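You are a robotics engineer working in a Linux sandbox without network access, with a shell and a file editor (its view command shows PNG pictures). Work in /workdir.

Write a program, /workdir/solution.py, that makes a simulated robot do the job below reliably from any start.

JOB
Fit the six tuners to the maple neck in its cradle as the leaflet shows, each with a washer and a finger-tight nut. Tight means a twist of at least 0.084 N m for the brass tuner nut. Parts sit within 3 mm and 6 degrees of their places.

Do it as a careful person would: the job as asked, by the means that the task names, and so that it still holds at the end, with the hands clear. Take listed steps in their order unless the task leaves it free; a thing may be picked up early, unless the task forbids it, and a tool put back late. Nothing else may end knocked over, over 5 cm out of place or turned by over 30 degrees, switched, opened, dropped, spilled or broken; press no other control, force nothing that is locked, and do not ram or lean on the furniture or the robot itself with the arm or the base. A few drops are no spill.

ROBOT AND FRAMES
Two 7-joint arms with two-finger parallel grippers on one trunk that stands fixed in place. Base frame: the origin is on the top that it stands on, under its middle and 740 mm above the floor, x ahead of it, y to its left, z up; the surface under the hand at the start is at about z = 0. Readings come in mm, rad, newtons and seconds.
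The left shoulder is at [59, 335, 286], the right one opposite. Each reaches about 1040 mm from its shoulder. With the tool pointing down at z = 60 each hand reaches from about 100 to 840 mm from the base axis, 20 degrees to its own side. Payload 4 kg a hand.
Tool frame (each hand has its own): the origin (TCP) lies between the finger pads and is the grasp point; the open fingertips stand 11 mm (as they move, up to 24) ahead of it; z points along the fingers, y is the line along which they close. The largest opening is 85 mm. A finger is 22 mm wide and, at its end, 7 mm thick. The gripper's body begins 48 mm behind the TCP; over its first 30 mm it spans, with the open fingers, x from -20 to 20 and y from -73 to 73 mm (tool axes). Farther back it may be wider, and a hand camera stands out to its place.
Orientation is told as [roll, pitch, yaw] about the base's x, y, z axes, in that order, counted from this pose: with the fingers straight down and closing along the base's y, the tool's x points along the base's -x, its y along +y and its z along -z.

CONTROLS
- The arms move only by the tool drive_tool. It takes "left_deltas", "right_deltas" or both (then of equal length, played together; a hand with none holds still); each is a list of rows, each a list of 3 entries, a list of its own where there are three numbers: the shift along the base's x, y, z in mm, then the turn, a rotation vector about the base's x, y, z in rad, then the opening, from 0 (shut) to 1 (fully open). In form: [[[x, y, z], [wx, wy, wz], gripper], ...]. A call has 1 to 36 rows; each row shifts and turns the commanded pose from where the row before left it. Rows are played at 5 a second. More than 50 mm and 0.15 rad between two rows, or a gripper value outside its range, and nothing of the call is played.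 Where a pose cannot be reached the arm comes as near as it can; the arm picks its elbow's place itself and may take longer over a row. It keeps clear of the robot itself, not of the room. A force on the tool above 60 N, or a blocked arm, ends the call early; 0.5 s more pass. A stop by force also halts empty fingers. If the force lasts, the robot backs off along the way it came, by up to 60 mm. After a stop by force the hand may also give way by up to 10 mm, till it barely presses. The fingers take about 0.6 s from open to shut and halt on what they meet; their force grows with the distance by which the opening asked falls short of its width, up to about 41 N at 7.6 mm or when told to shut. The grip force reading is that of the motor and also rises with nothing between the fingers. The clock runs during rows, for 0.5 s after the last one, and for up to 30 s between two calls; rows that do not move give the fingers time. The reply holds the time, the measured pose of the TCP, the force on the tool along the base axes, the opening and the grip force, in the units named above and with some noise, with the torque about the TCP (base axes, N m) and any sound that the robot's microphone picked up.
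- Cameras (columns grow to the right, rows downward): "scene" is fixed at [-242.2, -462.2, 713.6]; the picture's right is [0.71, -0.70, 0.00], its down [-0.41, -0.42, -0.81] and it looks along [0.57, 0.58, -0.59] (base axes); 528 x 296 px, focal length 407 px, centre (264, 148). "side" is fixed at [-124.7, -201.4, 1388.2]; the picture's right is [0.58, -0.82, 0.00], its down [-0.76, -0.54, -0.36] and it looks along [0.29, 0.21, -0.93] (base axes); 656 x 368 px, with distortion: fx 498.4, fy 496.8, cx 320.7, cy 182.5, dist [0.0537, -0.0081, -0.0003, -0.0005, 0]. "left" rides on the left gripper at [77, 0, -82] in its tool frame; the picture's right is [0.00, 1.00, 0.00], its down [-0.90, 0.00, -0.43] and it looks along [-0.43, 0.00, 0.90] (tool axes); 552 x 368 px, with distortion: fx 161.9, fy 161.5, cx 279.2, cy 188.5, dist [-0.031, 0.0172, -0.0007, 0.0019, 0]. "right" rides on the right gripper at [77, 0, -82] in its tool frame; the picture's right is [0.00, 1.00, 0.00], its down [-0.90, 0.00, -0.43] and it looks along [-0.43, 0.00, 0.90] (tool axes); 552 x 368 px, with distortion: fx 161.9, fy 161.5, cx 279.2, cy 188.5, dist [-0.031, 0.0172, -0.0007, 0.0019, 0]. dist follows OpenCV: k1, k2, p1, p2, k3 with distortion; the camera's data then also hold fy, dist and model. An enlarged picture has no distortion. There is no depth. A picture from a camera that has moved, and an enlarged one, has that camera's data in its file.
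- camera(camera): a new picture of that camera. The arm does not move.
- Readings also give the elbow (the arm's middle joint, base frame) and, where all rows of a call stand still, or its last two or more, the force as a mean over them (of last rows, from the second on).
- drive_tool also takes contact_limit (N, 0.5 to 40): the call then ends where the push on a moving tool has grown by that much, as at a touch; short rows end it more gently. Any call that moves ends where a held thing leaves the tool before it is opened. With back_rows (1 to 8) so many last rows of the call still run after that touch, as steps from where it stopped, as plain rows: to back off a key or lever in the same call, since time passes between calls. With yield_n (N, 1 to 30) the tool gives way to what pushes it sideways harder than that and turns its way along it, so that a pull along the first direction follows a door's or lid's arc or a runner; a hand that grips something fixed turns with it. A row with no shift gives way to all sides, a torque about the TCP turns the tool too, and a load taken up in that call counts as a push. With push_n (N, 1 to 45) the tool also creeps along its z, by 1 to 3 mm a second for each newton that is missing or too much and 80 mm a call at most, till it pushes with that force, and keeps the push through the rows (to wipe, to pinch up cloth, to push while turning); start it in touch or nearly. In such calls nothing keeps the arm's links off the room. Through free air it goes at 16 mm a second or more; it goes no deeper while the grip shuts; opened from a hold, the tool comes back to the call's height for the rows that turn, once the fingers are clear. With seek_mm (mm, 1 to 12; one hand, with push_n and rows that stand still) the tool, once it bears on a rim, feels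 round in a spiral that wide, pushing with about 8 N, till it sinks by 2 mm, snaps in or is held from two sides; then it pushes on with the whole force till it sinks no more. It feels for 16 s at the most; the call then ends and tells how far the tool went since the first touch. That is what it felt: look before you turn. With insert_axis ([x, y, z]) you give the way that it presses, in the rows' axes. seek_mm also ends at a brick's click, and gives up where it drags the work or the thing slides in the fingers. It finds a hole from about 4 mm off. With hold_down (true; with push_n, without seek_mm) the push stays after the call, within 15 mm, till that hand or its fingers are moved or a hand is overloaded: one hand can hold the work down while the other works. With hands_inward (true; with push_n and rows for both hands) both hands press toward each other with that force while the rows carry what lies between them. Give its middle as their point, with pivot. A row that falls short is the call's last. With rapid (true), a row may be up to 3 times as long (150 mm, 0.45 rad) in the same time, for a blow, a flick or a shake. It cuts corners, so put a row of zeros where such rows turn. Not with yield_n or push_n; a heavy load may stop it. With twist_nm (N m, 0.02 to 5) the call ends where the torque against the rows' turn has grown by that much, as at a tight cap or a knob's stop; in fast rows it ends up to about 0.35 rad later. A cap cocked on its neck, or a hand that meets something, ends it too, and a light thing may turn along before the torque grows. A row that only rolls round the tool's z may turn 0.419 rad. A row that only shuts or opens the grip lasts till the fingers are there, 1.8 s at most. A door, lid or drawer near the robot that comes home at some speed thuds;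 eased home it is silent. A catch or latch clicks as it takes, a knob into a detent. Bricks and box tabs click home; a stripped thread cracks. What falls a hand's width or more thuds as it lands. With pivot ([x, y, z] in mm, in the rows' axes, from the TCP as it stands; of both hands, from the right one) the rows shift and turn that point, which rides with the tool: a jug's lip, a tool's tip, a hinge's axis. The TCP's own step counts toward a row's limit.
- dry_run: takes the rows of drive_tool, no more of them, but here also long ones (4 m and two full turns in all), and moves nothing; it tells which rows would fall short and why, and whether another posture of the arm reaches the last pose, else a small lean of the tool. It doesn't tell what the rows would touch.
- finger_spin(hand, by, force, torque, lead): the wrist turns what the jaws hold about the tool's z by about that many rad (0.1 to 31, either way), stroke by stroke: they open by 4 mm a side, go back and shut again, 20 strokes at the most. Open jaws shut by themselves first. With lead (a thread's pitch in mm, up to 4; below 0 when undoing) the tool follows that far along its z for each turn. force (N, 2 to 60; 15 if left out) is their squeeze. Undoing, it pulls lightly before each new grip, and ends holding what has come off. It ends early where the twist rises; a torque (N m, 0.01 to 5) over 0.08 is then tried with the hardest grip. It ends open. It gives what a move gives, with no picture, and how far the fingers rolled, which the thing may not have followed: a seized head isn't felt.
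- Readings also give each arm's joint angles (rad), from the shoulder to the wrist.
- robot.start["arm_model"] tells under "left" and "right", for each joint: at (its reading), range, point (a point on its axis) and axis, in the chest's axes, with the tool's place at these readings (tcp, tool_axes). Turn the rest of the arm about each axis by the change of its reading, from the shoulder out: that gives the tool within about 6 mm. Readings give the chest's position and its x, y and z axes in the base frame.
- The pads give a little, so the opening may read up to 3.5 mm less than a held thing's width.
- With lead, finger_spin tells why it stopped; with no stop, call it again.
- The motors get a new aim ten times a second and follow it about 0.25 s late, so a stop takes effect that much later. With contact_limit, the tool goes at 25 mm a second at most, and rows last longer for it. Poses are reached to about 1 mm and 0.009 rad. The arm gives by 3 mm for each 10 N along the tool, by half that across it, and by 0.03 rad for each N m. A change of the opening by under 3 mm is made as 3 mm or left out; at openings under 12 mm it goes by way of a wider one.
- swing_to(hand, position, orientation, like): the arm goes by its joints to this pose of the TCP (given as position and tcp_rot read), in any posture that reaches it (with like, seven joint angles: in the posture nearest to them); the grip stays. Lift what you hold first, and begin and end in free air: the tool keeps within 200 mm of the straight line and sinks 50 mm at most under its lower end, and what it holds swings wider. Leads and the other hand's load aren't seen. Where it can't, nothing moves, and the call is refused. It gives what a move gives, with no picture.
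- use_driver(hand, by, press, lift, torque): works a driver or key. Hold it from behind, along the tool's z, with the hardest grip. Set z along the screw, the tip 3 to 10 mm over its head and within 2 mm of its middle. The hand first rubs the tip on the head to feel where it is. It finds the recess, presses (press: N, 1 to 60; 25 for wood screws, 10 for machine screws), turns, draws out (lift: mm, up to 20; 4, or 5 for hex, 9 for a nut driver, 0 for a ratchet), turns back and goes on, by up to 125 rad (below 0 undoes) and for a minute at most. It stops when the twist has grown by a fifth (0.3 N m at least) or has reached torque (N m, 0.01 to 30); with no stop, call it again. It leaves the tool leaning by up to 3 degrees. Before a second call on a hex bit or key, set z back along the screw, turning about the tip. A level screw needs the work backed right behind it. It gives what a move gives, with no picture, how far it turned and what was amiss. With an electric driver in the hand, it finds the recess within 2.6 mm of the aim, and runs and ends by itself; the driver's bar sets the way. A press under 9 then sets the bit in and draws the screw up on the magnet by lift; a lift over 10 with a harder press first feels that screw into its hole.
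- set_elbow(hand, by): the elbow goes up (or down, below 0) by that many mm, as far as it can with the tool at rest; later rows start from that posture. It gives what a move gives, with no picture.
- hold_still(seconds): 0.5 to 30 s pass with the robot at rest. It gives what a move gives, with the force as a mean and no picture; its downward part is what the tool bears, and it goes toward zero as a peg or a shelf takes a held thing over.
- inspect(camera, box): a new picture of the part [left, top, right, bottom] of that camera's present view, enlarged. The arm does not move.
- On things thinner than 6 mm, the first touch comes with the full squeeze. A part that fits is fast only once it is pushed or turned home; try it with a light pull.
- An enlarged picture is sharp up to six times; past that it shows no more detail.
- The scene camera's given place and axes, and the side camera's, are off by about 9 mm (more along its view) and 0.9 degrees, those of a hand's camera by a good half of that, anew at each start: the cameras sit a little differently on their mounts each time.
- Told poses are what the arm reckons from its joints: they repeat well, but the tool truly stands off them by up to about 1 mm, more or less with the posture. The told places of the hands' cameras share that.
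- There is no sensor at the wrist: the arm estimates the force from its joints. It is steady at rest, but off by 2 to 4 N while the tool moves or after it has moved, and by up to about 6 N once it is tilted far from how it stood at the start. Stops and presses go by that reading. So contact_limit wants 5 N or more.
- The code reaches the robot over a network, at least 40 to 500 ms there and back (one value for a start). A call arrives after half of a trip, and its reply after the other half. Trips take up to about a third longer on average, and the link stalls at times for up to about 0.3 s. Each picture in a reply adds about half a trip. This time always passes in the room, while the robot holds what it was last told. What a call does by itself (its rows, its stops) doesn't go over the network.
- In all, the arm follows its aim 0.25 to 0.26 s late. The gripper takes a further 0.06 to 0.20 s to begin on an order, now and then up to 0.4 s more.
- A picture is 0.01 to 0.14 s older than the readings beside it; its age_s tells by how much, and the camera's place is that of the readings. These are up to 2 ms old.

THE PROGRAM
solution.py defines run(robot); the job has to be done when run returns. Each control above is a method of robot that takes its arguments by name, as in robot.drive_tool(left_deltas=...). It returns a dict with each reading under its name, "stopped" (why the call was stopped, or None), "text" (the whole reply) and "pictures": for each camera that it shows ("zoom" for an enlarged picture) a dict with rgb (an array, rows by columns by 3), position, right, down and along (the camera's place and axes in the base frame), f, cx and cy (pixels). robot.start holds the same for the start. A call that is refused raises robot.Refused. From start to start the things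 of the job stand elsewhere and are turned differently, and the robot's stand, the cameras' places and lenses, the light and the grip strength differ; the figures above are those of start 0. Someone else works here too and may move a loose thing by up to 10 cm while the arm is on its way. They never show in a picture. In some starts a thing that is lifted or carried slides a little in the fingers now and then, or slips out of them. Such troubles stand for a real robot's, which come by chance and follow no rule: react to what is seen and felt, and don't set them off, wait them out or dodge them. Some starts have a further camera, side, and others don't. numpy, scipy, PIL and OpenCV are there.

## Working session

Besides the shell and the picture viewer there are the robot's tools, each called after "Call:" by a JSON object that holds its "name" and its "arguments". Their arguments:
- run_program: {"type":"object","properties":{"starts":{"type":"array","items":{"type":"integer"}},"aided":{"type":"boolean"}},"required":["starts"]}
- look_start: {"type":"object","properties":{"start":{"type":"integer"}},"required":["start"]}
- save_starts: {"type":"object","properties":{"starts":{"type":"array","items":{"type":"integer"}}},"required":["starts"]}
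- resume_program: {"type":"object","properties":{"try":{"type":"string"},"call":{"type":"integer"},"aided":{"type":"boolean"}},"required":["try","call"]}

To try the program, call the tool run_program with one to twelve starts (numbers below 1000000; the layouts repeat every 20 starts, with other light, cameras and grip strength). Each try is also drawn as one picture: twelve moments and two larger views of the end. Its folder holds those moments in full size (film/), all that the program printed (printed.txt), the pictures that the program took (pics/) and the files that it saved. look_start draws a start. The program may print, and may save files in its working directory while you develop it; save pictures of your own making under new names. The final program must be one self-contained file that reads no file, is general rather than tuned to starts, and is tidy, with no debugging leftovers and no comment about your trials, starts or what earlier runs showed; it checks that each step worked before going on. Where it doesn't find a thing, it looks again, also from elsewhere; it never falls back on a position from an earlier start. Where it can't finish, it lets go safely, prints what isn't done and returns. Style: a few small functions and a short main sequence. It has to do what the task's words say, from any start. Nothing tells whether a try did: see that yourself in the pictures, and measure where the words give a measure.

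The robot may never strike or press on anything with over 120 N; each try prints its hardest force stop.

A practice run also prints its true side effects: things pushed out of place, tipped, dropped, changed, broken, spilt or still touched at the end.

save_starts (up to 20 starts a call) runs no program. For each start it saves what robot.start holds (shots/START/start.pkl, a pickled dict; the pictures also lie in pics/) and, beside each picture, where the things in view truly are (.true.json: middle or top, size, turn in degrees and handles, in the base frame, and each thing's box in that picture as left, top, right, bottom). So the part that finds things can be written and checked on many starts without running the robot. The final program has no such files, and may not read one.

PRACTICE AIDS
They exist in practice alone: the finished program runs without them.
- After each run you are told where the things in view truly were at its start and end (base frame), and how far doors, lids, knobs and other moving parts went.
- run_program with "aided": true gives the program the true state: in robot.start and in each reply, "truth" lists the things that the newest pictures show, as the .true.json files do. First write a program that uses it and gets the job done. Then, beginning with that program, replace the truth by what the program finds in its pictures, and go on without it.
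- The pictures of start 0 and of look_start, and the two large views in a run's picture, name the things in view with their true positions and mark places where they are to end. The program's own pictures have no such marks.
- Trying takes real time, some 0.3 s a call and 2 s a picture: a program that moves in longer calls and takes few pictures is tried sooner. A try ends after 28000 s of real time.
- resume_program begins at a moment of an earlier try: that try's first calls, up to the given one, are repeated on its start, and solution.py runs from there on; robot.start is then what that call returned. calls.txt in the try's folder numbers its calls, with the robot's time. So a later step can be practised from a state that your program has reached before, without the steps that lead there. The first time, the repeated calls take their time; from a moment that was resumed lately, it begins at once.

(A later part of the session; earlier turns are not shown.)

```bash
cd /workdir; cat src/c_vision.py src/d_arm.py
```

```text
# ---------------------------------------------------------------- seeing

FAINT = .05  # an edge this steep, in log brightness per pixel, counts half
Sighting = namedtuple('Sighting', 'score pose shape')


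def score_of(sighting):
    return sighting.score


def camera_pose(picture):
    matrix = pose(*picture['position'])
    axes = np.column_stack([picture['right'], picture['down'], picture['along']])
    matrix[:3, :3] = Rotation.from_matrix(axes).as_matrix()
    return matrix


class View:
    """An undistorted picture with the pose of its camera."""

    def __init__(self, picture, camera):
        self.camera = camera
        self.focal, self.centre = picture['f'], np.array([picture['cx'], picture['cy']]) - .5
        self.image = np.log(picture['rgb'].astype(np.float32) + 20)
        self.free = np.pad(np.ones(np.subtract(self.image.shape[:2], 6), np.uint8), 3)

    def hide(self, frame, *spans):
        """Leaves out what lies behind a box."""
        corners = self.pixels(frame, list(itertools.product(*spans))).astype(np.int32)
        cv2.fillConvexPoly(self.free, cv2.convexHull(corners), 0)

    def eye(self, frame):
        return place(inv(frame), self.camera[:3, 3])

    def pixels(self, frame, points):
        ahead = place(inv(self.camera) @ frame, points)
        return self.centre + self.focal * ahead[..., :2] / np.maximum(ahead[..., 2:], 1)

    def shows(self, pixels):
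        cells = np.clip(pixels, 0, np.subtract(self.free.shape[::-1], 1)).astype(int)
        return self.free[cells[..., 1], cells[..., 0]] > 0

    def colours(self, pixels):
        return cv2.remap(self.image, pixels.astype(np.float32), None, cv2.INTER_LINEAR,
                         borderMode=cv2.BORDER_REPLICATE)


def edge_field(view, frame, ticks):
    """Edges on the frame's xy plane, as complex numbers of twice their normal's angle."""
    fine = np.add.outer(ticks, np.array([-.25, .25]) * (ticks[1] - ticks[0])).ravel()
    pixels = view.pixels(frame, np.stack(np.meshgrid(fine, fine, 0.), -1)[:, :, 0])
    image = cv2.resize(view.colours(pixels), (len(ticks),) * 2, interpolation=cv2.INTER_AREA)
    slope = (cv2.Sobel(image, -1, 1, 0) + 1j * cv2.Sobel(image, -1, 0, 1)) / 8
    field = (slope ** 2).sum(2) * view.shows(pixels[::2, ::2])
    return ndimage.gaussian_filter(field / (abs(field) + FAINT ** 2), .7).astype(np.complex64)


def search(view, guesses, frame, reach, count=1):
    """Slides each guess (shape, pose) over the frame's xy plane; gives the best matches."""
    eye, outlines = view.eye(frame), []
    grain = max(.7, min(1.3, reach / 25))
    for shape, guess in guesses:
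        edges = place(inv(frame) @ guess, shape(view.eye(guess)))
        outlines.append((eye + (edges - eye) * eye[2] / (eye[2] - edges[..., 2:]))[..., :2])
    size = fft.next_fast_len(2 * int((reach + max(abs(o).max() for o in outlines)) / grain) + 4)
    ticks = (np.arange(size) - size // 2) * grain
    field = fft.fft2(edge_field(view, frame, ticks))
    best, winner = np.zeros((size, size)), np.zeros((size, size), int)
    for index, outline in enumerate(outlines):
        stamp = np.zeros((size, size), np.complex64)
        cells = np.round(outline[:, 0] / grain).astype(int)
        normal = (outline[:, 1] - outline[:, 0]) @ [1j, -1]
        np.add.at(stamp, (cells[:, 1], cells[:, 0]), (normal / abs(normal)) ** 2 / len(cells))
        score = fft.ifft2(field * fft.fft2(stamp).conj()).real
        winner[score > best] = index
        best = np.maximum(best, score)
    best[np.hypot(*np.meshgrid(ticks, ticks)) > reach] = 0
    rows, columns = np.nonzero((best == ndimage.maximum_filter(best, int(12 / grain))) & (best > 0))
    found = []
    for i in np.argsort(-best[rows, columns])[:count]:
        shape, guess = guesses[winner[rows[i], columns[i]]]
        shift = frame[:3, :2] @ ticks[[columns[i], rows[i]]]
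        found.append(Sighting(best[rows[i], columns[i]], moved(guess, shift), shape))
    return found


def nearby_edges(view, pixels, blur):
    """For each edge of a shape: its normal, the way to the picture's edge and how clear that is."""
    along = pixels[:, 1] - pixels[:, 0]
    along /= norm(along, axis=1, keepdims=True) + 1e-9
    normal = along[:, ::-1] * [-1, 1]
    steps = np.arange(-np.ceil(3 * blur) - 1, np.ceil(3 * blur) + 1.1, .5)
    across = pixels[:, :1] + normal[:, None] * steps[:, None]
    profiles = np.array([view.colours(across + k * along[:, None]) for k in (-1.5, 0, 1.5)])
    slope = ((profiles[:, :, 2:] - profiles[:, :, :-2]).mean(0) ** 2).sum(2)
    askew = ((profiles[2] - profiles[0])[:, 2:-2] ** 2).sum(2)
    peak = (slope[:, 1:-1] >= slope[:, :-2]) & (slope[:, 1:-1] > slope[:, 2:])
    strength = slope[:, 1:-1] / (slope[:, 1:-1] + askew / 4 + FAINT ** 2)
    weight = peak * strength ** 2 * np.exp(-.5 * (steps[2:-2] / blur) ** 2)
    offset = weight @ steps[2:-2] / (weight.sum(1) + 1e-9)
    return normal, offset, weight.max(1) * view.shows(pixels[:, 0])


def fit(view, shape, start, spread, slack=1.5):
    """Refines a pose; spread tells how far x, y, z, yaw, pitch and roll may be off."""
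    change, probes = np.zeros(6), np.diag([.1, .1, .1, .001, .001, .001])
    middle = place(start, shape(view.eye(start))[:, 0].mean(0))
    scale = view.focal / norm(middle - view.camera[:3, 3])
    sharp = max(1., .2 * scale)
    for blur in np.r_[np.geomspace(max(slack * scale, sharp), sharp, 8), [sharp] * 3]:
        frame = start @ pose(*change)
        edges = shape(view.eye(frame))
        pixels = view.pixels(frame, edges)
        normal, offset, weight = nearby_edges(view, pixels, blur)
        shifts = [view.pixels(start @ pose(*change + p), edges[:, 0]) - pixels[:, 0] for p in probes]
        slopes = (np.array(shifts) * normal).sum(2).T / probes.diagonal() * spread
        weighted = slopes.T * weight / blur ** 2
        change = spread * np.linalg.solve(weighted @ slopes + np.eye(6), weighted @ (
            offset + slopes @ (change / np.maximum(spread, 1e-9))))
    score = weight.sum() / max(view.shows(pixels[:, 0]).sum(), .6 * len(weight))
    return Sighting(score, start @ pose(*change), shape)


# ---------------------------------------------------------------- the arms

FULL = 85.      # widest opening
WRIST = 310.    # the wrist joint lies this far behind the TCP
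CRUISE = 112.   # a TCP this high clears everything on the mat
FLIP = pose(pitch=np.pi)
HEADINGS = np.arange(24) * 15 * DEG
HULL = np.array([  # balls round the hand: x, y, z, radius
    (0, 30, -45, 22), (0, -30, -45, 22), (0, 0, -90, 45), (84, 0, -92, 32),
    (35, 0, -165, 55), (0, 0, -230, 50), (0, 0, -300, 55)], float)


def fingertips(width):
    """How far the fingertips lie ahead of the TCP."""
    return np.sqrt(56.5 ** 2 - (width / 2 - 5.5) ** 2) - 32.5


def tool(tip, heading, tilt=0., width=11.):
    """The pose with the fingertips at tip. The camera looks along heading; tilt leans the wrist that way."""
    return pose(*tip, heading, tilt) @ FLIP @ pose(z=-fingertips(width))


def tilt_of(frame):
    upright = pose(yaw=-yaw_of(frame)) @ frame
    return np.arctan2(-upright[0, 2], -upright[2, 2])


def straight(a, b, stride=40.):
    shift, turn = b[:3, 3] - a[:3, 3], turn_between(a, b)
    count = int(max(norm(shift) / stride, norm(turn) / .13)) + 1
    path = []
    for share in np.arange(1, count + 1) / count:
        path.append(moved(a, share * shift))
        path[-1][:3, :3] = Rotation.from_rotvec(share * turn).as_matrix() @ a[:3, :3]
    return path


def hide_hand(view, hand, width):
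    gap, tip = width / 2, fingertips(width)
    for side in (-1, 1):
        view.hide(hand, (-11.5, 11.5), (side * gap, side * (gap + 7.5)), (tip - 3, tip - 38))
        view.hide(hand, (-9, 9), (side * (gap + 1), side * (gap + 14)), (tip - 11, tip - 45))
        view.hide(hand, (-14, 14), (side * (gap + 1), side * 70), (tip - 42, -70))
    view.hide(hand, (-20, 20), (-70, 70), (-48, -70))


class Arm:
    """One arm with its gripper and its camera."""

    def __init__(self, bench, side):
        self.bench, self.side, start = bench, side, bench.robot.start
        joints = start['arm_model'][side]['point']
        self.shoulder = np.add(start['chest position'], [*joints[0][:2], joints[1][2]])
        self.lens = start['pictures'][side]
        self.mount = inv(self.pose) @ camera_pose(self.lens)
        self.aim, self.opening = self.pose, FULL
        self.outward = np.sign(self.shoulder[1])

    def reading(self, name):
        return self.bench.readings[f'{self.side}_{name}']

    @property
    def pose(self):
        return pose(*self.reading('position'), *self.reading('tcp_rot')[::-1]) @ FLIP

    @property
    def width(self):
        return self.reading('gripper_width')

    def rows(self, path):
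        return [[list(b[:3, 3] - a[:3, 3]), list(turn_between(a, b)), self.opening / FULL]
                for a, b in zip([self.aim] + path, path)]

    def polar(self, frame):
        """The wrist's distance and bearing from the foot, the height, the heading off that bearing, the tilt."""
        x, y, _ = place(frame, (0, 0, -WRIST)) - self.shoulder
        bearing = np.arctan2(y, x)
        return np.array([np.hypot(x, y), bearing, frame[2, 3],
                         (yaw_of(frame) - bearing) % (2 * np.pi), tilt_of(frame)])

    def unpolar(self, distance, bearing, height, heading, tilt):
        frame = pose(yaw=bearing + heading, pitch=tilt) @ FLIP
        wrist = self.shoulder[:2] + distance * np.array([np.cos(bearing), np.sin(bearing)])
        return moved(frame, (*wrist + WRIST * frame[:2, 2], height))

    def strain(self, frame):
        """By how many mm a pose is out of reach or too near to something; 0 if it is fine."""
        distance, _, _, heading, _ = self.polar(frame)
        reach = norm(place(frame, (0, 0, -WRIST)) - self.shoulder)
        twisted = 100 * (abs(heading - np.pi) - 165 * DEG)
        balls = place(frame, HULL[:, :3])
        gaps = np.minimum(self.bench.gaps(balls), balls[:, 2]) - HULL[:, 3]
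        return sum(max(0, over) for over in (252 - reach, reach - 720, 170 - distance, twisted, -gaps.min()))

    def arc(self, a, b, height, bulge):
        """A way from a to b that goes round the arm's foot, at height or above."""
        a, b = (self.polar(moved(end, UP * max(0, height - end[2, 3]))) for end in (a, b))
        half = min(abs(b[1] - a[1]) / 2, 1.3)
        for count in itertools.count(1):
            path = []
            for share in np.linspace(0, 1, count + 1):
                at = a + share * (b - a)
                chord = at[0] * np.cos(half) / np.cos((2 * share - 1) * half)
                at[0] = max(chord, min(a[0], b[0], 260)) + bulge * np.sin(np.pi * share)
                path.append(self.unpolar(*at))
            if all(norm((v - u)[:3, 3]) < 45 and norm(turn_between(u, v)) < .14 for u, v in zip(path, path[1:])):
                return path

    def way(self, start, goal):
        """A way up, over everything and down to goal."""
        arcs = (self.arc(start, goal, height, bulge) for height in (CRUISE, 200, 280) for bulge in (0, 90))
        arc = min(arcs, key=lambda arc: max(map(self.strain, arc)))
        return straight(start, arc[0]) + arc[1:] + straight(arc[-1], goal)

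    def may_reach(self, *stops):
        return not any(self.strain(stop) or self.strain(moved(stop, UP * max(0, CRUISE - stop[2, 3])))
                       for stop in stops)

    def reaches(self, *stops, then=()):
        """Whether the hand can travel to these poses in turn; the robot is asked, too."""
        if not self.may_reach(*stops):
            return False
        self.bench.use(self)
        ways = [self.way(a, b) for a, b in zip((self.aim, *stops), stops)] + [then]
        path = [step for way in ways for step in way[::-(len(way) * len(ways) // 34 + 1)][::-1]]
        try:
            reply = self.bench.robot.dry_run(**{f'{self.side}_deltas': self.rows(path)})
        except self.bench.robot.Refused:
            return False
        return not any('short' in name for name in reply)

    def travel(self, goal):
        """Goes up, over everything and down to goal; straight there if that is nearly overhead."""
        if self.miss(moved(goal, UP * (self.aim - goal)[2, 3])) > 6:
            above = moved(goal, UP * max(0, CRUISE - goal[2, 3]))
            self.drive(self.way(self.aim, above))
            if self.wound_up() or self.miss(above) > 6:
                self.unwind()
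                self.drive(self.way(self.aim, above))
            if self.miss(above) > 12:
                raise Trouble(f'the {self.side} hand did not get to its place')
        if self.miss(goal) > 1.4:
            self.move(goal)

    def wound_up(self):
        """Whether one of the joints that roll is getting near its end."""
        return (np.abs(self.reading('joint angles')[:5:2]) > (2.5, 2, 2)).any()

    def unwind(self):
        """Takes up a plain posture, well out to the side where there is room for it."""
        bearing = self.outward * 80 * DEG
        spot = self.unpolar(480, bearing, 230, np.pi, 0)
        print('UNWIND', self.reading('joint angles'))  #D
        self.drive(self.way(self.aim, spot))
        self.bench.readings = self.bench.robot.swing_to(
            hand=self.side, position=list(spot[:3, 3]), orientation=[0, 0, yaw_of(spot)],
            like=[-bearing, .46, 0, 1.5, 0, 1.2, 0])
        self.aim = spot
        print('   ', self.reading('joint angles'), self.miss(spot))  #D

    def miss(self, goal):
        """How far the hand is off a pose; 0.01 rad count as 1 mm."""
        return max(norm((goal - self.pose)[:3, 3]), 100 * norm(turn_between(self.pose, goal)))

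    def move(self, goal, stride=40.):
        self.drive(straight(self.aim, goal, stride))
        self.settle(goal)

    def settle(self, goal):
        """Makes up for a small lag; a large one means that the arm was held up."""
        if self.miss(goal) > 12:
            raise Trouble(f'the {self.side} hand did not get to its place')
        if self.miss(goal) > 1.4:
            self.aim = self.pose
            self.drive(straight(self.aim, goal))

    def drive(self, path, **options):
        return self.bench.drive({self: path}, **options)

    def feel(self, goal, limit=7):
        """Goes slowly to goal, or till it meets something; gives how far short of goal it ends."""
        self.drive(straight(self.aim, goal, 1.4), contact_limit=limit)
        return norm((self.pose - goal)[:3, 3])

    def grip(self, opening):
        self.opening = opening
        self.drive([self.aim])

    def rise(self, by):
        self.move(moved(self.aim, UP * by))

    def view(self, point, size):
        """An enlarged picture that shows size mm round point."""
        camera, lens = self.pose @ self.mount, self.lens
        ahead = place(inv(camera), point)
        frame = np.array(lens['rgb'].shape[1::-1])
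        half = np.clip(lens['f'] * size / 2 / ahead[2] / frame[1], 1 / 12, 1 / 2) * frame
        middle = np.clip(lens['f'] * ahead[:2] / ahead[2] + (lens['cx'], lens['cy']), half, frame - half)
        view = View(self.picture([*middle - half, *middle + half]), camera)
        hide_hand(view, self.pose, self.width)
        return view

    def picture(self, box):
        return self.bench.robot.inspect(camera=self.side, box=[int(b) for b in box])['pictures']['zoom']

    def calibrate(self):
        """Finds how the camera truly sits, from the look of the open fingers."""
        x, y = self.lens['cx'], self.lens['cy']
        view = View(self.picture([x - 135, y - 1, x + 135, y + 179]), np.eye(4))
        to_camera = inv(self.mount)

        def shape(eye):
            return place(to_camera, finger_shape(eye))

        starts = [search(view, [(shape, pose(z=z))], pose(z=95), 14)[0] for z in range(-24, 26, 2)]
        best = max((fit(view, shape, start.pose, np.array([4, 4, 4, .012, .012, .012]), 2)
                    for start in sorted(starts, key=score_of)[-6:]), key=score_of)
        if best.score > .75:
            self.mount = self.mount @ inv(best.pose)
        return best.score > .75

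    def park(self, distance=330.):
        self.travel(self.unpolar(distance, self.outward * 65 * DEG, 230, np.pi, 0))
```

```bash
cd /workdir; cat src/e_bench.py src/f_find.py
```

```text
# ---------------------------------------------------------------- the bench

COLUMN = 58.  # radius of an arm's column, with room to spare


class Bench:
    """The robot and what it has found out about the things in front of it."""

    def __init__(self, robot):
        self.robot, self.readings = robot, robot.start
        self.left, self.right = self.arms = Arm(self, 'left'), Arm(self, 'right')
        self.latest = self.left  # the arm that was last put to work
        self.nest = self.neck = self.rack = None
        self.loose, self.seated, self.spares = [], {}, {}
        self.leaflet = 420., np.inf  # where its foot is, and how far it runs to the left

    def boxes(self):
        """What stands on the mat, as (pose, lowest corner, highest corner)."""
        boxes = [(self.nest, (-44, -545, -20), (44, 92, 0)), (self.neck, (-39, -540, -14), (39, 82, 0)),
                 (self.neck, (-28, -540, 0), (28, -86, 16)), (self.rack, (-31, -116, -21), (31, 116, 4))]
        for tuner in [found.pose for found in self.loose] + list(self.seated.values()):
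            boxes += [(tuner, (-4, -4, 0), (4, 4, 45)), (tuner, (-8, -16, 0), (44, 16, 12))]
        return [box for box in boxes if box[0] is not None]

    def gaps(self, points):
        """The distance from each point to the nearest thing that stands on the bench."""
        x, y, z = np.transpose(points)
        foot, end = self.leaflet
        gaps = [foot + 160 - x, np.hypot(np.maximum(foot + .38 * z - x, 0), np.maximum(y - end, 0))]
        for arm in self.arms:
            beside = np.hypot(x - arm.shoulder[0], y - arm.shoulder[1])
            gaps.append(np.hypot(beside, np.maximum(z - arm.shoulder[2], 0)) - COLUMN)
        for frame, low, high in self.boxes():
            within = (points - frame[:3, 3]) @ frame[:3, :3]
            gaps.append(norm(within - np.clip(within, low, high), axis=1))
        return np.min(gaps, 0)

    def bare_spots(self, near):
        """Bare places on the left part of the mat, the nearest first."""
        spots = place(self.nest, list(itertools.product(range(-210, 300, 30), range(-90, 301, 30), [-10])))
        spots = spots[(self.gaps(spots) > 50) & (spots[:, 0] > 0)] * [1, 1, 0]
        return sorted(spots, key=lambda spot: norm(spot - near))

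    def drive(self, paths, **options):
        """Plays a path for each arm; gives the reason if that ended early."""
        for first in range(0, len(next(iter(paths.values()))), 36):
            rows = {f'{arm.side}_deltas': arm.rows(path[first:first + 36]) for arm, path in paths.items()}
            self.readings = self.robot.drive_tool(**rows, **options)
            for arm, path in paths.items():
                arm.aim = path[first:first + 36][-1]
                if self.readings['stopped'] or arm.miss(arm.aim) > 5:
                    arm.aim = arm.pose
            stopped = self.readings['stopped']
            if stopped and 'left the tool' in stopped:
                raise Trouble('a part slipped out of the fingers')
            if stopped:
                return stopped

    def use(self, arm):
        """Takes the other arm out of the way."""
        for other in self.arms:
            if other is not arm and other.outward * other.polar(other.aim)[1] < 60 * DEG:
                other.park()
        self.latest = arm
        return arm


def cheapest(options, cost, works):
    """The cheapest of the options that work, or None."""
    return next(filter(works, sorted(options, key=cost)), None)


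def look(arm, point, height, size, heading=None):
    """Takes a picture of point from about straight above, with the TCP at height."""
    def over(heading, tilt):
        frame = tool((0, 0, 0), heading, tilt)
        frame[2, 3] = height
        eye = (frame @ arm.mount)[:3, 3]
        return moved(frame, (*(point - eye - frame[:3, 2] * (point - eye)[2] / frame[2, 2])[:2], 0))

    def cost(frame):
        turn = abs(arm.polar(frame) - arm.polar(arm.aim))[3] if heading is None else -np.cos(yaw_of(frame) - heading)
        return 7 * abs(tilt_of(frame)) + turn

    frame = cheapest([over(h, t * DEG) for h in HEADINGS for t in (0, -15, 15, -30, 30)], cost, arm.may_reach)
    if frame is None:
        raise Trouble('a place on the mat cannot be looked at')
    arm.bench.use(arm).travel(frame)
    return arm.view(point, size)


def plan(bench, thing, grips, goals, arms=None):
    """The arm, the grip and the goal for taking a thing to one of the goals, or None."""
    def cost(option):
        arm, grip = option
        room = bench.gaps(place(thing @ grip, [(0, -20, 14), (0, 20, 14)])).min()
        return 4 * lean(thing @ grip @ FLIP) + .5 * np.cos(yaw_of(grip)) + max(0, 12 - room) + (arm is bench.right)

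    for arm, grip in sorted(itertools.product(arms or bench.arms, grips), key=cost):
        if arm.may_reach(thing @ grip):
            for goal in itertools.islice((goal for goal in goals if arm.may_reach(goal @ grip)), 2):
                if arm.reaches(thing @ grip, goal @ grip):
                    return arm, grip, goal


def let_go(bench):
    """Sets down what the hands hold, a small part on the bare mat, and raises them."""
    holders = [arm for arm in bench.arms if arm.opening == 0 and arm.width > 2]
    with suppress(Trouble):
        for arm in (arm for arm in holders if arm.width < 30):
            grip = moved(arm.aim, UP * 35 - arm.aim[:3, 3])
            goals = (pose(*spot, yaw) @ grip for spot in bench.bare_spots(arm.aim[:3, 3]) for yaw in HEADINGS[::6])
            arm.travel(moved(next(filter(arm.reaches, goals), arm.aim), UP * 40))
        if holders:
            down = UP * (15 - min(arm.aim[2, 3] for arm in holders))
            bench.drive({arm: straight(arm.aim, moved(arm.aim, down), 3) for arm in holders}, contact_limit=8)
    for arm in bench.arms:
        arm.opening = min(max(arm.opening, arm.width + 12), FULL)
    bench.drive({arm: [arm.aim] for arm in bench.arms})
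    for arm in bench.arms:
        arm.drive(straight(arm.aim, moved(arm.aim, UP * max(0, CRUISE - arm.aim[2, 3]))))


def succeeds(step, bench, *details):
    """Tries a step; if there is trouble, it says so and frees the hands."""
    try:
        step(bench, *details)
        return True
    except Trouble as trouble:
        print(f'Setback: {trouble}.')
        print('#', bench.robot.n, bench.readings['t'])  #D
        let_go(bench)
        return False

# ---------------------------------------------------------------- finding things

ON_MAT = np.array([3, 3, 0, .1, 0, 0])  # how far a fit may go from its start
NEARLY = np.array([2, 2, 1, .005, 0, 0])
UPRIGHT = np.array([2, 2, .2, .1, .003, .003])
FREELY = np.array([3, 3, 3, .1, .1, .1])
BODIES = {tuner_body(side): side for side in (TREBLE, BASS)}
TUNERS = {side: tuner_shape(side) for side in (TREBLE, BASS)}
CELLS = [np.array([x, y, 7.]) for x in range(-20, 600, 130) for y in range(-130, 1000, 130)]


def turned(frame, degrees):
    return [frame @ pose(yaw=angle * DEG) for angle in degrees]


def find(view, shape, guesses, reach=9., spread=NEARLY):
    """The best match for a shape within reach of the guessed poses."""
    level = pose(*place(guesses[0], shape(view.eye(guesses[0]))[:, 0]).mean(0))
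    found = search(view, [(shape, guess) for guess in guesses], level, reach)
    return fit(view, shape, found[0].pose, spread) if found else Sighting(0, guesses[0], shape)


def find_tuners(view, point, reach, count=1):
    """Upright tuners within reach of point."""
    level = pose(*point[:2], 7)
    guesses = [(body, guess @ pose(-18, 0, -7)) for body in BODIES for guess in turned(level, range(0, 360, 6))]
    found = [fit(view, TUNERS[BODIES[match.shape]], match.pose, ON_MAT)
             for match in search(view, guesses, level, reach, count) if match.score > .33]
    return sorted(found, key=score_of, reverse=True)


def sweep(arm, start, again=0):
    """Looks the mat over, outward from start; yields each cell with a picture of it."""
    cells = [cell for cell in CELLS if 70 < norm((cell - arm.shoulder)[:2]) < 720]
    while cells:
        first = min(cells, key=lambda cell: norm(cell[:2] - start[:2]))
        near = [cell for cell in cells if norm(cell - first) < 200]
        view = look(arm, (first + 2 * np.mean(near, 0)) / 3, 275, 400, None if not again else again * 2.)
        for cell in list(cells):
            corners = view.pixels(pose(*cell), list(itertools.product((-70, 70), (-70, 70), [0])))
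            if cell is first or view.shows(corners).all():
                cells = [other for other in cells if other is not cell]
                yield cell, view


def better(old, new, least):
    return new if new.score > (old.score if old else least) else old


def survey(bench):
    """Finds the nest, the neck, the rack and the tuners."""
    nest = neck = rack = None
    for again in range(3):
        for cell, view in sweep(bench.left, np.array([250., 0.]), again):
            nest = better(nest, find(view, nest_shape, turned(pose(*cell[:2], 20), range(-12, 13, 3)), 95, ON_MAT), .6)
            neck = better(neck, find(view, head_shape, turned(pose(*cell[:2], 14.5), range(-30, 31, 3)), 95, ON_MAT), .7)
            rack = better(rack, find(view, rack_shape, turned(pose(*cell[:2], 21.6), range(-14, 15)), 95, ON_MAT), .6)
            note_tuners(bench, find_tuners(view, cell, 95, 3))
        if nest and neck and rack and len(bench.loose) >= 6:
            bench.nest, bench.neck, bench.rack = nest.pose, neck.pose, rack.pose
            bench.leaflet = neck.pose[0, 3] + 58, nest.pose[1, 3] + 70
            return
    raise Trouble('the cradle, the neck, the rack or a tuner is not to be seen')


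def hunt(bench, near, spot, is_new=bool, size=110):
    """Looks for a lost part, outward from near. spot gives the matches round a point in a picture."""
    arm = bench.left
    arm.opening = FULL
    cells = [np.array([x, y, 0]) + (*near[:2], 10) for x in range(-780, 781, 130) for y in range(-780, 781, 130)]
    cells = [cell for cell in cells if -90 < cell[0] < bench.leaflet[0] + 110 and norm((cell - arm.shoulder)[:2]) < 740]
    for heading, cell in itertools.product((None, 2.), sorted(cells, key=lambda cell: norm(cell[:2] - near[:2]))):
        with suppress(Trouble):
            for rough in filter(is_new, spot(look(arm, cell, 200, 240, heading), cell, 95, .45)):
                point = middle_of(rough)
                close = list(filter(is_new, spot(look(arm, point, size, size), point, 15, .55)))
                print('   hunt %.2f' % rough.score, six(rough.pose), *['%.2f %s' % (c.score, six(c.pose)) for c in close[:1]])  #D
                if close:
                    return close[0]
    raise Trouble('a part is lost')


def middle_of(sighting):
    return place(sighting.pose, sighting.shape(np.array([50., 60., 200.]))[:, 0].mean(0))


def distinct(sightings, least, distance=25.):
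    """The good sightings, best first, and of those in one place only the best."""
    best = []
    for seen in sorted(sightings, key=score_of, reverse=True):
        if seen.score > least and all(norm(middle_of(seen) - middle_of(other)) > distance for other in best):
            best.append(seen)
    return best


def note_tuners(bench, sightings):
    for new in sightings:
        twins = [old for old in bench.loose if apart(old.pose @ pose(18), new.pose @ pose(18)) < 22]
        if new.score > max([.54] + [old.score for old in twins]):
            bench.loose = [old for old in bench.loose if not any(old is twin for twin in twins)] + [new]
```

```bash
cd /workdir; cat src/g_tuners.py src/h_neck.py
```

```text
# ---------------------------------------------------------------- tuners

POST_OPENING = 26.
POST_GRIPS = [tool((0, 0, 13 + 11 * abs(np.sin(tilt * DEG))), heading, tilt * DEG)
              for heading in HEADINGS for tilt in (0, 9, -9, 15, -15, 21, -21, 27, -27, 33, -33)]
SEATING_GRIPS = [grip for grip in POST_GRIPS if np.cos(yaw_of(grip)) < .3]  # the camera sees the key
RESTS = (12, 0, 90, 0), (12, 0, 100, 0), (-9, 0, -90, -6.5), (-9, 0, -107, -4), (0, -90, 0, 0), (0, -100, 0, 0)
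FALLEN = [(fallen_shape(side, face), resting(side, *angles)) for side in (TREBLE, BASS) for face, *angles in RESTS]
NUDGES = [(0, 0), (.6, 0), (0, .7), (0, -.7), (-.7, 0), (.8, .8), (.8, -.8), (-.8, .8), (-.8, -.8), (1.4, 0)]


def stands_at(tuner, goal):
    """Whether a sighting shows the tuner upright at goal."""
    ends = [(0, 0, 0), (0, 0, 45), (35, 0, 0)]
    return tuner.score > .5 and norm(place(tuner.pose, ends) - place(goal, ends), axis=1).max() < 3.3


def sight_tuner(view, shape, guess):
    """A closer look at a tuner that may lean."""
    leans = [(0, 0), (.25, 0), (-.25, 0), (0, .25), (0, -.25)]
    found = [find(view, shape, [guess @ pose(0, 0, 12, 0, *by) @ pose(z=-12)], 9, FREELY) for by in leans]
    return max(found, key=lambda seen: seen.score - .15 * lean(inv(guess) @ seen.pose))


def sight_held(view, shape, guess):
    """A look at a tuner in the fingers, which may have slid."""
    kept, slid = find(view, shape, [guess], 9, UPRIGHT), sight_tuner(view, shape, guess)
    return slid if slid.score > kept.score + .06 else kept


def spot_tuners(view, point, reach, least):
    """Tuners near point, standing or fallen, on the mat or on something."""
    found, standing = [], [(body, resting(side, 0, 0, 0)) for body, side in BODIES.items()]
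    for rests, floor in itertools.product((standing, FALLEN[:4] + FALLEN[6:10], FALLEN[4:6] + FALLEN[10:]), (0, 15)):
        level = pose(*point[:2], floor)
        guesses = [(shape, guess @ rest) for shape, rest in rests for guess in turned(level, range(0, 360, 6))]
        for match in search(view, guesses, moved(level, UP * 10), reach, 3):
            if match.shape not in BODIES:
                found.append(fit(view, match.shape, match.pose, FREELY))
            elif floor:
                found.append(sight_tuner(view, TUNERS[BODIES[match.shape]], match.pose))
            else:
                seen = fit(view, TUNERS[BODIES[match.shape]], match.pose, ON_MAT)
                found.append(seen._replace(score=seen.score + .06))
    return distinct(found, least)


def count_tuners(bench, near):
    """Checks which pockets are filled, and looks for the tuners that are missing."""
    def is_new(seen):
        known = [tuner.pose for tuner in bench.loose] + list(bench.seated.values())
        return all(apart(seen.pose @ pose(*MIDDLE), tuner @ pose(*MIDDLE)) > 18 for tuner in known)

    bench.left.opening = FULL
    view = look(bench.left, bench.nest[:3, 3], 130, 170)
    nest = find(view, nest_shape, [bench.nest], 9, ON_MAT)
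    if nest.score > .4:
        bench.nest = nest.pose
    bench.seated = {key: pocket for key, pocket in pockets(bench).items()
                    if stands_at(sight_tuner(view, TUNERS[key[0]], pocket), pocket)}
    print('count: nest %.2f' % nest.score, list(bench.seated), len(bench.loose))  #D
    while len(bench.seated) + len(bench.loose) < 6:
        tuner = hunt(bench, near, spot_tuners, is_new)
        filled = {key: pocket for key, pocket in pockets(bench).items()
                  if tuner.shape is TUNERS[key[0]] and stands_at(tuner, pocket)}
        bench.seated.update(filled)
        bench.loose += [] if filled else [tuner]


def pockets(bench):
    return {key: bench.nest @ seat for key, seat in SEATS.items()}


def take_tuner(arm, tuner, grip):
    """Grips the tuner by its post; gives its pose in the hand."""
    arm.opening = POST_OPENING
    arm.bench.use(arm).travel(moved(tuner.pose @ grip, UP * 45))
    on_mat = abs(tuner.pose[2, 3]) + lean(tuner.pose) < .01
    seen = find(arm.view(place(tuner.pose, MIDDLE), 90), tuner.shape, [tuner.pose], 12, ON_MAT if on_mat else NEARLY)
    print('   pick %.2f' % seen.score, six(inv(tuner.pose) @ seen.pose))  #D
    if seen.score < (.5 if on_mat else .35):
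        raise Trouble('a tuner is not where it was')
    goal = seen.pose @ grip
    arm.move(moved(goal, UP * 36))
    if arm.drive(straight(arm.aim, goal, 4 if on_mat else 1.4), contact_limit=10) and arm.pose[2, 3] > goal[2, 3] + 5:
        raise Trouble('the fingers met something beside a tuner')
    held = inv(arm.pose) @ seen.pose
    arm.grip(0)
    print('   width', arm.width)  #D
    if not 3.5 < arm.width < 11:
        raise Trouble('the fingers missed a tuner')
    return held


def seat_tuner(arm, shape, held, pocket):
    """Carries the tuner to its pocket and lowers it in."""
    bench, aim = arm.bench, pocket
    arm.travel(moved(pocket @ inv(held), UP * 12))
    for nudge in NUDGES:
        view = arm.view(pocket[:3, 3], 130)
        seen = sight_held(view, shape, arm.pose @ held)
        nest = find(view, nest_shape, [bench.nest])
        print('   in hand %.2f' % seen.score, six(inv(arm.pose @ held) @ seen.pose), 'nest %.2f' % nest.score, six(inv(bench.nest) @ nest.pose)[:3])  #D
        if seen.score < .45:
            raise Trouble('a tuner has slid in the fingers')
        held = inv(arm.pose) @ seen.pose
        if nest.score > .4:
            aim = nest.pose @ inv(bench.nest) @ pocket
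        arm.move(aim @ pose(*nudge, 9) @ inv(held))
        short = arm.feel(aim @ pose(*nudge, -2) @ inv(held))
        print('   short %.1f' % short)  #D
        if short < 4.8:
            break
        arm.rise(6)
    else:
        raise Trouble('a tuner does not go into its pocket')
    arm.grip(POST_OPENING)
    arm.rise(45)
    seen = sight_tuner(arm.view(place(pocket, MIDDLE), 90), shape, aim)
    print('   set %.2f' % seen.score, six(inv(aim) @ seen.pose))  #D
    if not stands_at(seen, aim):
        raise Trouble('a tuner does not stand in its pocket')


def restand(bench, tuner, grips, goals):
    """Stands the tuner at one of the goals on the mat."""
    chosen = plan(bench, tuner.pose, grips, goals)
    if not chosen:
        raise Trouble('a tuner is out of reach')
    arm, grip, goal = chosen
    print('restand', six(tuner.pose), arm.side, tsix(tuner.pose @ grip), '->', tsix(goal @ grip))  #D
    aim = goal @ inv(take_tuner(arm, tuner, grip))
    arm.travel(moved(aim, UP * 12))
    print('   short %.1f' % arm.feel(moved(aim, UP * -6)))  #D
    arm.feel(moved(aim, UP * -6))  #F
    arm.grip(POST_OPENING)
    arm.rise(45)


def set_upright(bench, tuner):
    """Takes a fallen tuner across its post, and tips it up till it drops onto its base."""
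    post = tuner.pose[:3, 2]
    bearing = np.arctan2(post[1], post[0])
    grips = [inv(tuner.pose) @ tool(place(tuner.pose, (0, 0, 16 + 11 * np.cos(tilt))) + UP * (11 * np.sin(tilt) - 7),
                                    bearing + np.pi * (way < 0), way * tilt)
             for tilt in np.arange(0, 61, 10) * DEG for way in (1, -1)]
    tipped = pose(pitch=15 * DEG - lean(tuner.pose)) @ pose(yaw=-bearing) @ tuner.pose
    tipped[:3, 3] = UP * 3
    spots = bench.bare_spots(tuner.pose[:3, 3])
    restand(bench, tuner, grips, [pose(*spot, bearing + yaw) @ tipped for spot in spots[::2] for yaw in HEADINGS[::2]])


def stopovers(bench, goals):
    """Places on the mat from which a tuner can be taken to one of the goals."""
    seatings = [(arm, grip) for grip in sorted(SEATING_GRIPS, key=lambda grip: abs(tilt_of(grip)))
                for arm in bench.arms if any(arm.may_reach(goal @ grip) for goal in goals)][:8]
    stops = [pose(*spot, yaw) for spot in bench.bare_spots(bench.nest[:3, 3])[:60] for yaw in HEADINGS[::4]]
    return [stop for stop in stops if sum(arm.may_reach(stop @ grip) for arm, grip in seatings) > len(seatings) / 2]


def fit_tuner(bench, tuner):
    """Takes the tuner to a pocket, or else to where it can be gripped better."""
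    if tuner.shape not in TUNERS.values():
        return set_upright(bench, tuner)
    free = {key: pocket for key, pocket in pockets(bench).items()
            if tuner.shape is TUNERS[key[0]] and key not in bench.seated}
    chosen = plan(bench, tuner.pose, SEATING_GRIPS, free.values())
    if not chosen:
        return restand(bench, tuner, POST_GRIPS, stopovers(bench, free.values()))
    arm, grip, pocket = chosen
    print('tuner', six(tuner.pose)[:4], arm.side, tsix(grip)[3:5], six(pocket)[:4])  #D
    seat_tuner(arm, tuner.shape, take_tuner(arm, tuner, grip), pocket)
    bench.seated.update({key: pocket for key in free if free[key] is pocket})


def fit_tuners(bench):
    count_tuners(bench, bench.nest[:3, 3])
    for _ in range(18):
        if len(bench.seated) == 6:
            return
        bench.loose.sort(key=lambda tuner: (tuner.shape in TUNERS.values(), apart(tuner.pose, bench.nest)))
        succeeds(fit_tuner, bench, bench.loose.pop(0))
        if len(bench.seated) + len(bench.loose) < 6 or not bench.loose:
            count_tuners(bench, bench.latest.aim[:3, 3])
    raise Trouble('a tuner cannot be brought into its pocket')


# ---------------------------------------------------------------- the neck

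NECK_LIFT = 80.  # the headstock's face is this high while the neck is carried
IN_HANDS = np.array([2, 2, 2, .01, .01, .01])


def neck_grip(y, heading, tilt):
    width, depth = (74, 11) if y > -90 else (48, 6)
    return tool((0, y, 11 * abs(np.sin(tilt * DEG)) - depth), heading * DEG, tilt * DEG, width)


HEAD_GRIPS = [neck_grip(-21, -90, tilt) for tilt in range(-15, 16, 5)] + [
    neck_grip(y, -90, tilt) for y in range(-110, -201, -30) for tilt in range(20, 36, 5)]
HEEL_GRIPS = [neck_grip(y, heading, tilt)
              for y in range(-440, -279, 40) for heading in (90, -90) for tilt in range(-24, 25, 12)]


def lifted(neck):
    return moved(neck, UP * (NECK_LIFT - neck[2, 3]))


def cradled(nest):
    """The neck's pose in the cradle."""
    return nest @ pose(0, 1.5, 19.5)


def plan_neck(bench):
    """A grip for each hand, with which both can take the neck all the way."""
    stops = [bench.neck, *straight(lifted(bench.neck), lifted(cradled(bench.nest)), 60), cradled(bench.nest)]

    def cost(grips):
        head, heel = grips
        return (heel[1, 3] - 2 * head[1, 3]) / 100 + 2 * abs(tilt_of(head)) + 3 * abs(tilt_of(heel))

    def works(grips):
        head, heel = (place(grip, HULL[:, :3]) for grip in grips)
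        if (norm(head[:, None] - heel, axis=2) - HULL[:, 3:] - HULL[:, 3]).min() < 45:
            return False
        return not any(arm.strain(stop @ grip) for stop in stops for arm, grip in zip(bench.arms, grips))

    grips = cheapest(itertools.product(HEAD_GRIPS, HEEL_GRIPS), cost, works)
    if grips is None:
        raise Trouble('the neck is out of reach')
    return grips


def carry(bench, neck, goal, stride=25., **options):
    """Moves both hands so that the neck between them goes from its pose to goal."""
    way = straight(neck, goal, stride)
    return bench.drive({arm: [step @ inv(neck) @ arm.aim for step in way] for arm in bench.arms}, **options)


def both_grip(bench, opening):
    for arm in bench.arms:
        arm.opening = opening
    bench.drive({arm: [arm.aim] for arm in bench.arms})


def sight_neck(bench):
    """Finds the neck on the mat afresh, since it may have been moved."""
    def spot(view, point, reach, least):
        return distinct([find(view, head_shape, turned(pose(*point[:2], 14.5), range(-45, 46, 3)), reach, ON_MAT)], least)

    head = hunt(bench, bench.neck[:3, 3], spot, size=170).pose
    view = look(bench.left, place(head, (0, -120, 0)), 200, 330, 0.)
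    seen = fit(view, neck_shape, find(view, head_shape, [head]).pose, ON_MAT)
    print('neck %.2f' % seen.score, six(seen.pose), six(inv(bench.neck) @ seen.pose))  #D
    bench.neck = seen.pose


def aim_at_posts(bench, grip):
    """Looks at the nest as the left hand will stand over it; gives the neck's goal."""
    left = bench.use(bench.left)
    left.travel(lifted(cradled(bench.nest)) @ grip)
    nest = find(left.view(bench.nest[:3, 3], 170), nest_shape, [bench.nest])
    print('   nest %.2f' % nest.score, six(inv(bench.nest) @ nest.pose))  #D
    return cradled(nest.pose if nest.score > .35 else bench.nest)


def take_neck(bench, grips):
    """Grips the neck with both hands; gives its pose in the left one."""
    left, hands = bench.left, dict(zip(bench.arms, grips))
    for arm, grip in hands.items():
        arm.opening = FULL
        arm.travel(moved(bench.neck @ grip, UP * 45))
    seen = find(left.view(place(bench.neck, (0, -20, 0)), 170), head_shape, [bench.neck])
    print('   neck near %.2f' % seen.score, six(inv(bench.neck) @ seen.pose))  #D
    if seen.score < .5:
        raise Trouble('the neck is not where it was')
    for arm, grip in hands.items():
        arm.move(moved(seen.pose @ grip, UP * 30))
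    bench.drive({arm: straight(moved(seen.pose @ grip, UP * 30), seen.pose @ grip, 5) for arm, grip in hands.items()},
                contact_limit=10)
    if max(arm.miss(seen.pose @ grip) for arm, grip in hands.items()) > 4:
        raise Trouble('the fingers met something beside the neck')
    held = inv(left.pose) @ seen.pose
    both_grip(bench, 0)
    print('   widths', left.width, bench.right.width)  #D
    if not all(38 < arm.width < 80 for arm in hands):
        raise Trouble('the fingers missed the neck')
    return held


def lower_neck(bench, held, goal):
    """Lowers the held neck over the posts; tells whether it went all the way."""
    left = bench.left
    for height, stop in ((NECK_LIFT - goal[2, 3], 20), (20, -4)):
        seen = find(left.view(place(goal, (0, 0, height)), 150), head_shape, [left.pose @ held], 9, IN_HANDS)
        print('   in hand %.2f' % seen.score, six(inv(left.pose @ held) @ seen.pose))  #D
        if seen.score < .4:
            raise Trouble('the neck has slid in the fingers')
        held = inv(left.pose) @ seen.pose
        carry(bench, left.aim @ held, moved(goal, UP * (height - 3)))
        carry(bench, moved(goal, UP * (height - 3)), moved(goal, UP * stop), 1.5, contact_limit=12)
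        print('   down', six(inv(goal) @ left.pose @ held))  #D
        if (left.pose @ held - goal)[2, 3] > max(stop, 0) + 2.5:
            carry(bench, left.aim @ held, lifted(left.aim @ held), 5)
            return False
    return True


def move_neck(bench):
    sight_neck(bench)
    left, grips = bench.left, plan_neck(bench)
    print('   grips', tsix(grips[0]), tsix(grips[1]))  #D
    goal = aim_at_posts(bench, grips[0])
    held = take_neck(bench, grips)
    origin = left.aim @ held
    carry(bench, origin, lifted(origin))
    carry(bench, lifted(origin), lifted(goal))
    if not any(lower_neck(bench, held, goal @ pose(*nudge)) for nudge in NUDGES[:5]):
        carry(bench, left.aim @ held, lifted(origin))
        raise Trouble('the neck does not go over the posts')
    both_grip(bench, FULL)
    bench.drive({arm: straight(arm.aim, moved(arm.aim, UP * 60)) for arm in bench.arms})
    bench.neck = goal


def fit_neck(bench):
    for _ in range(4):
        if succeeds(move_neck, bench):
            break
        fit_tuners(bench)
    else:
        raise Trouble('the neck cannot be brought into the cradle')
    goal = cradled(bench.nest)
    seen = find(look(bench.left, goal[:3, 3], 150, 170), posts_shape, [goal], 9, IN_HANDS)
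    print('   set %.2f' % seen.score, six(inv(goal) @ seen.pose))  #D
    if seen.score < .3 or norm((seen.pose - goal)[:3, 3]) > 4:
        raise Trouble('the neck does not lie in the cradle')
    bench.neck = moved(goal, (seen.pose - goal)[:3, 3])
```

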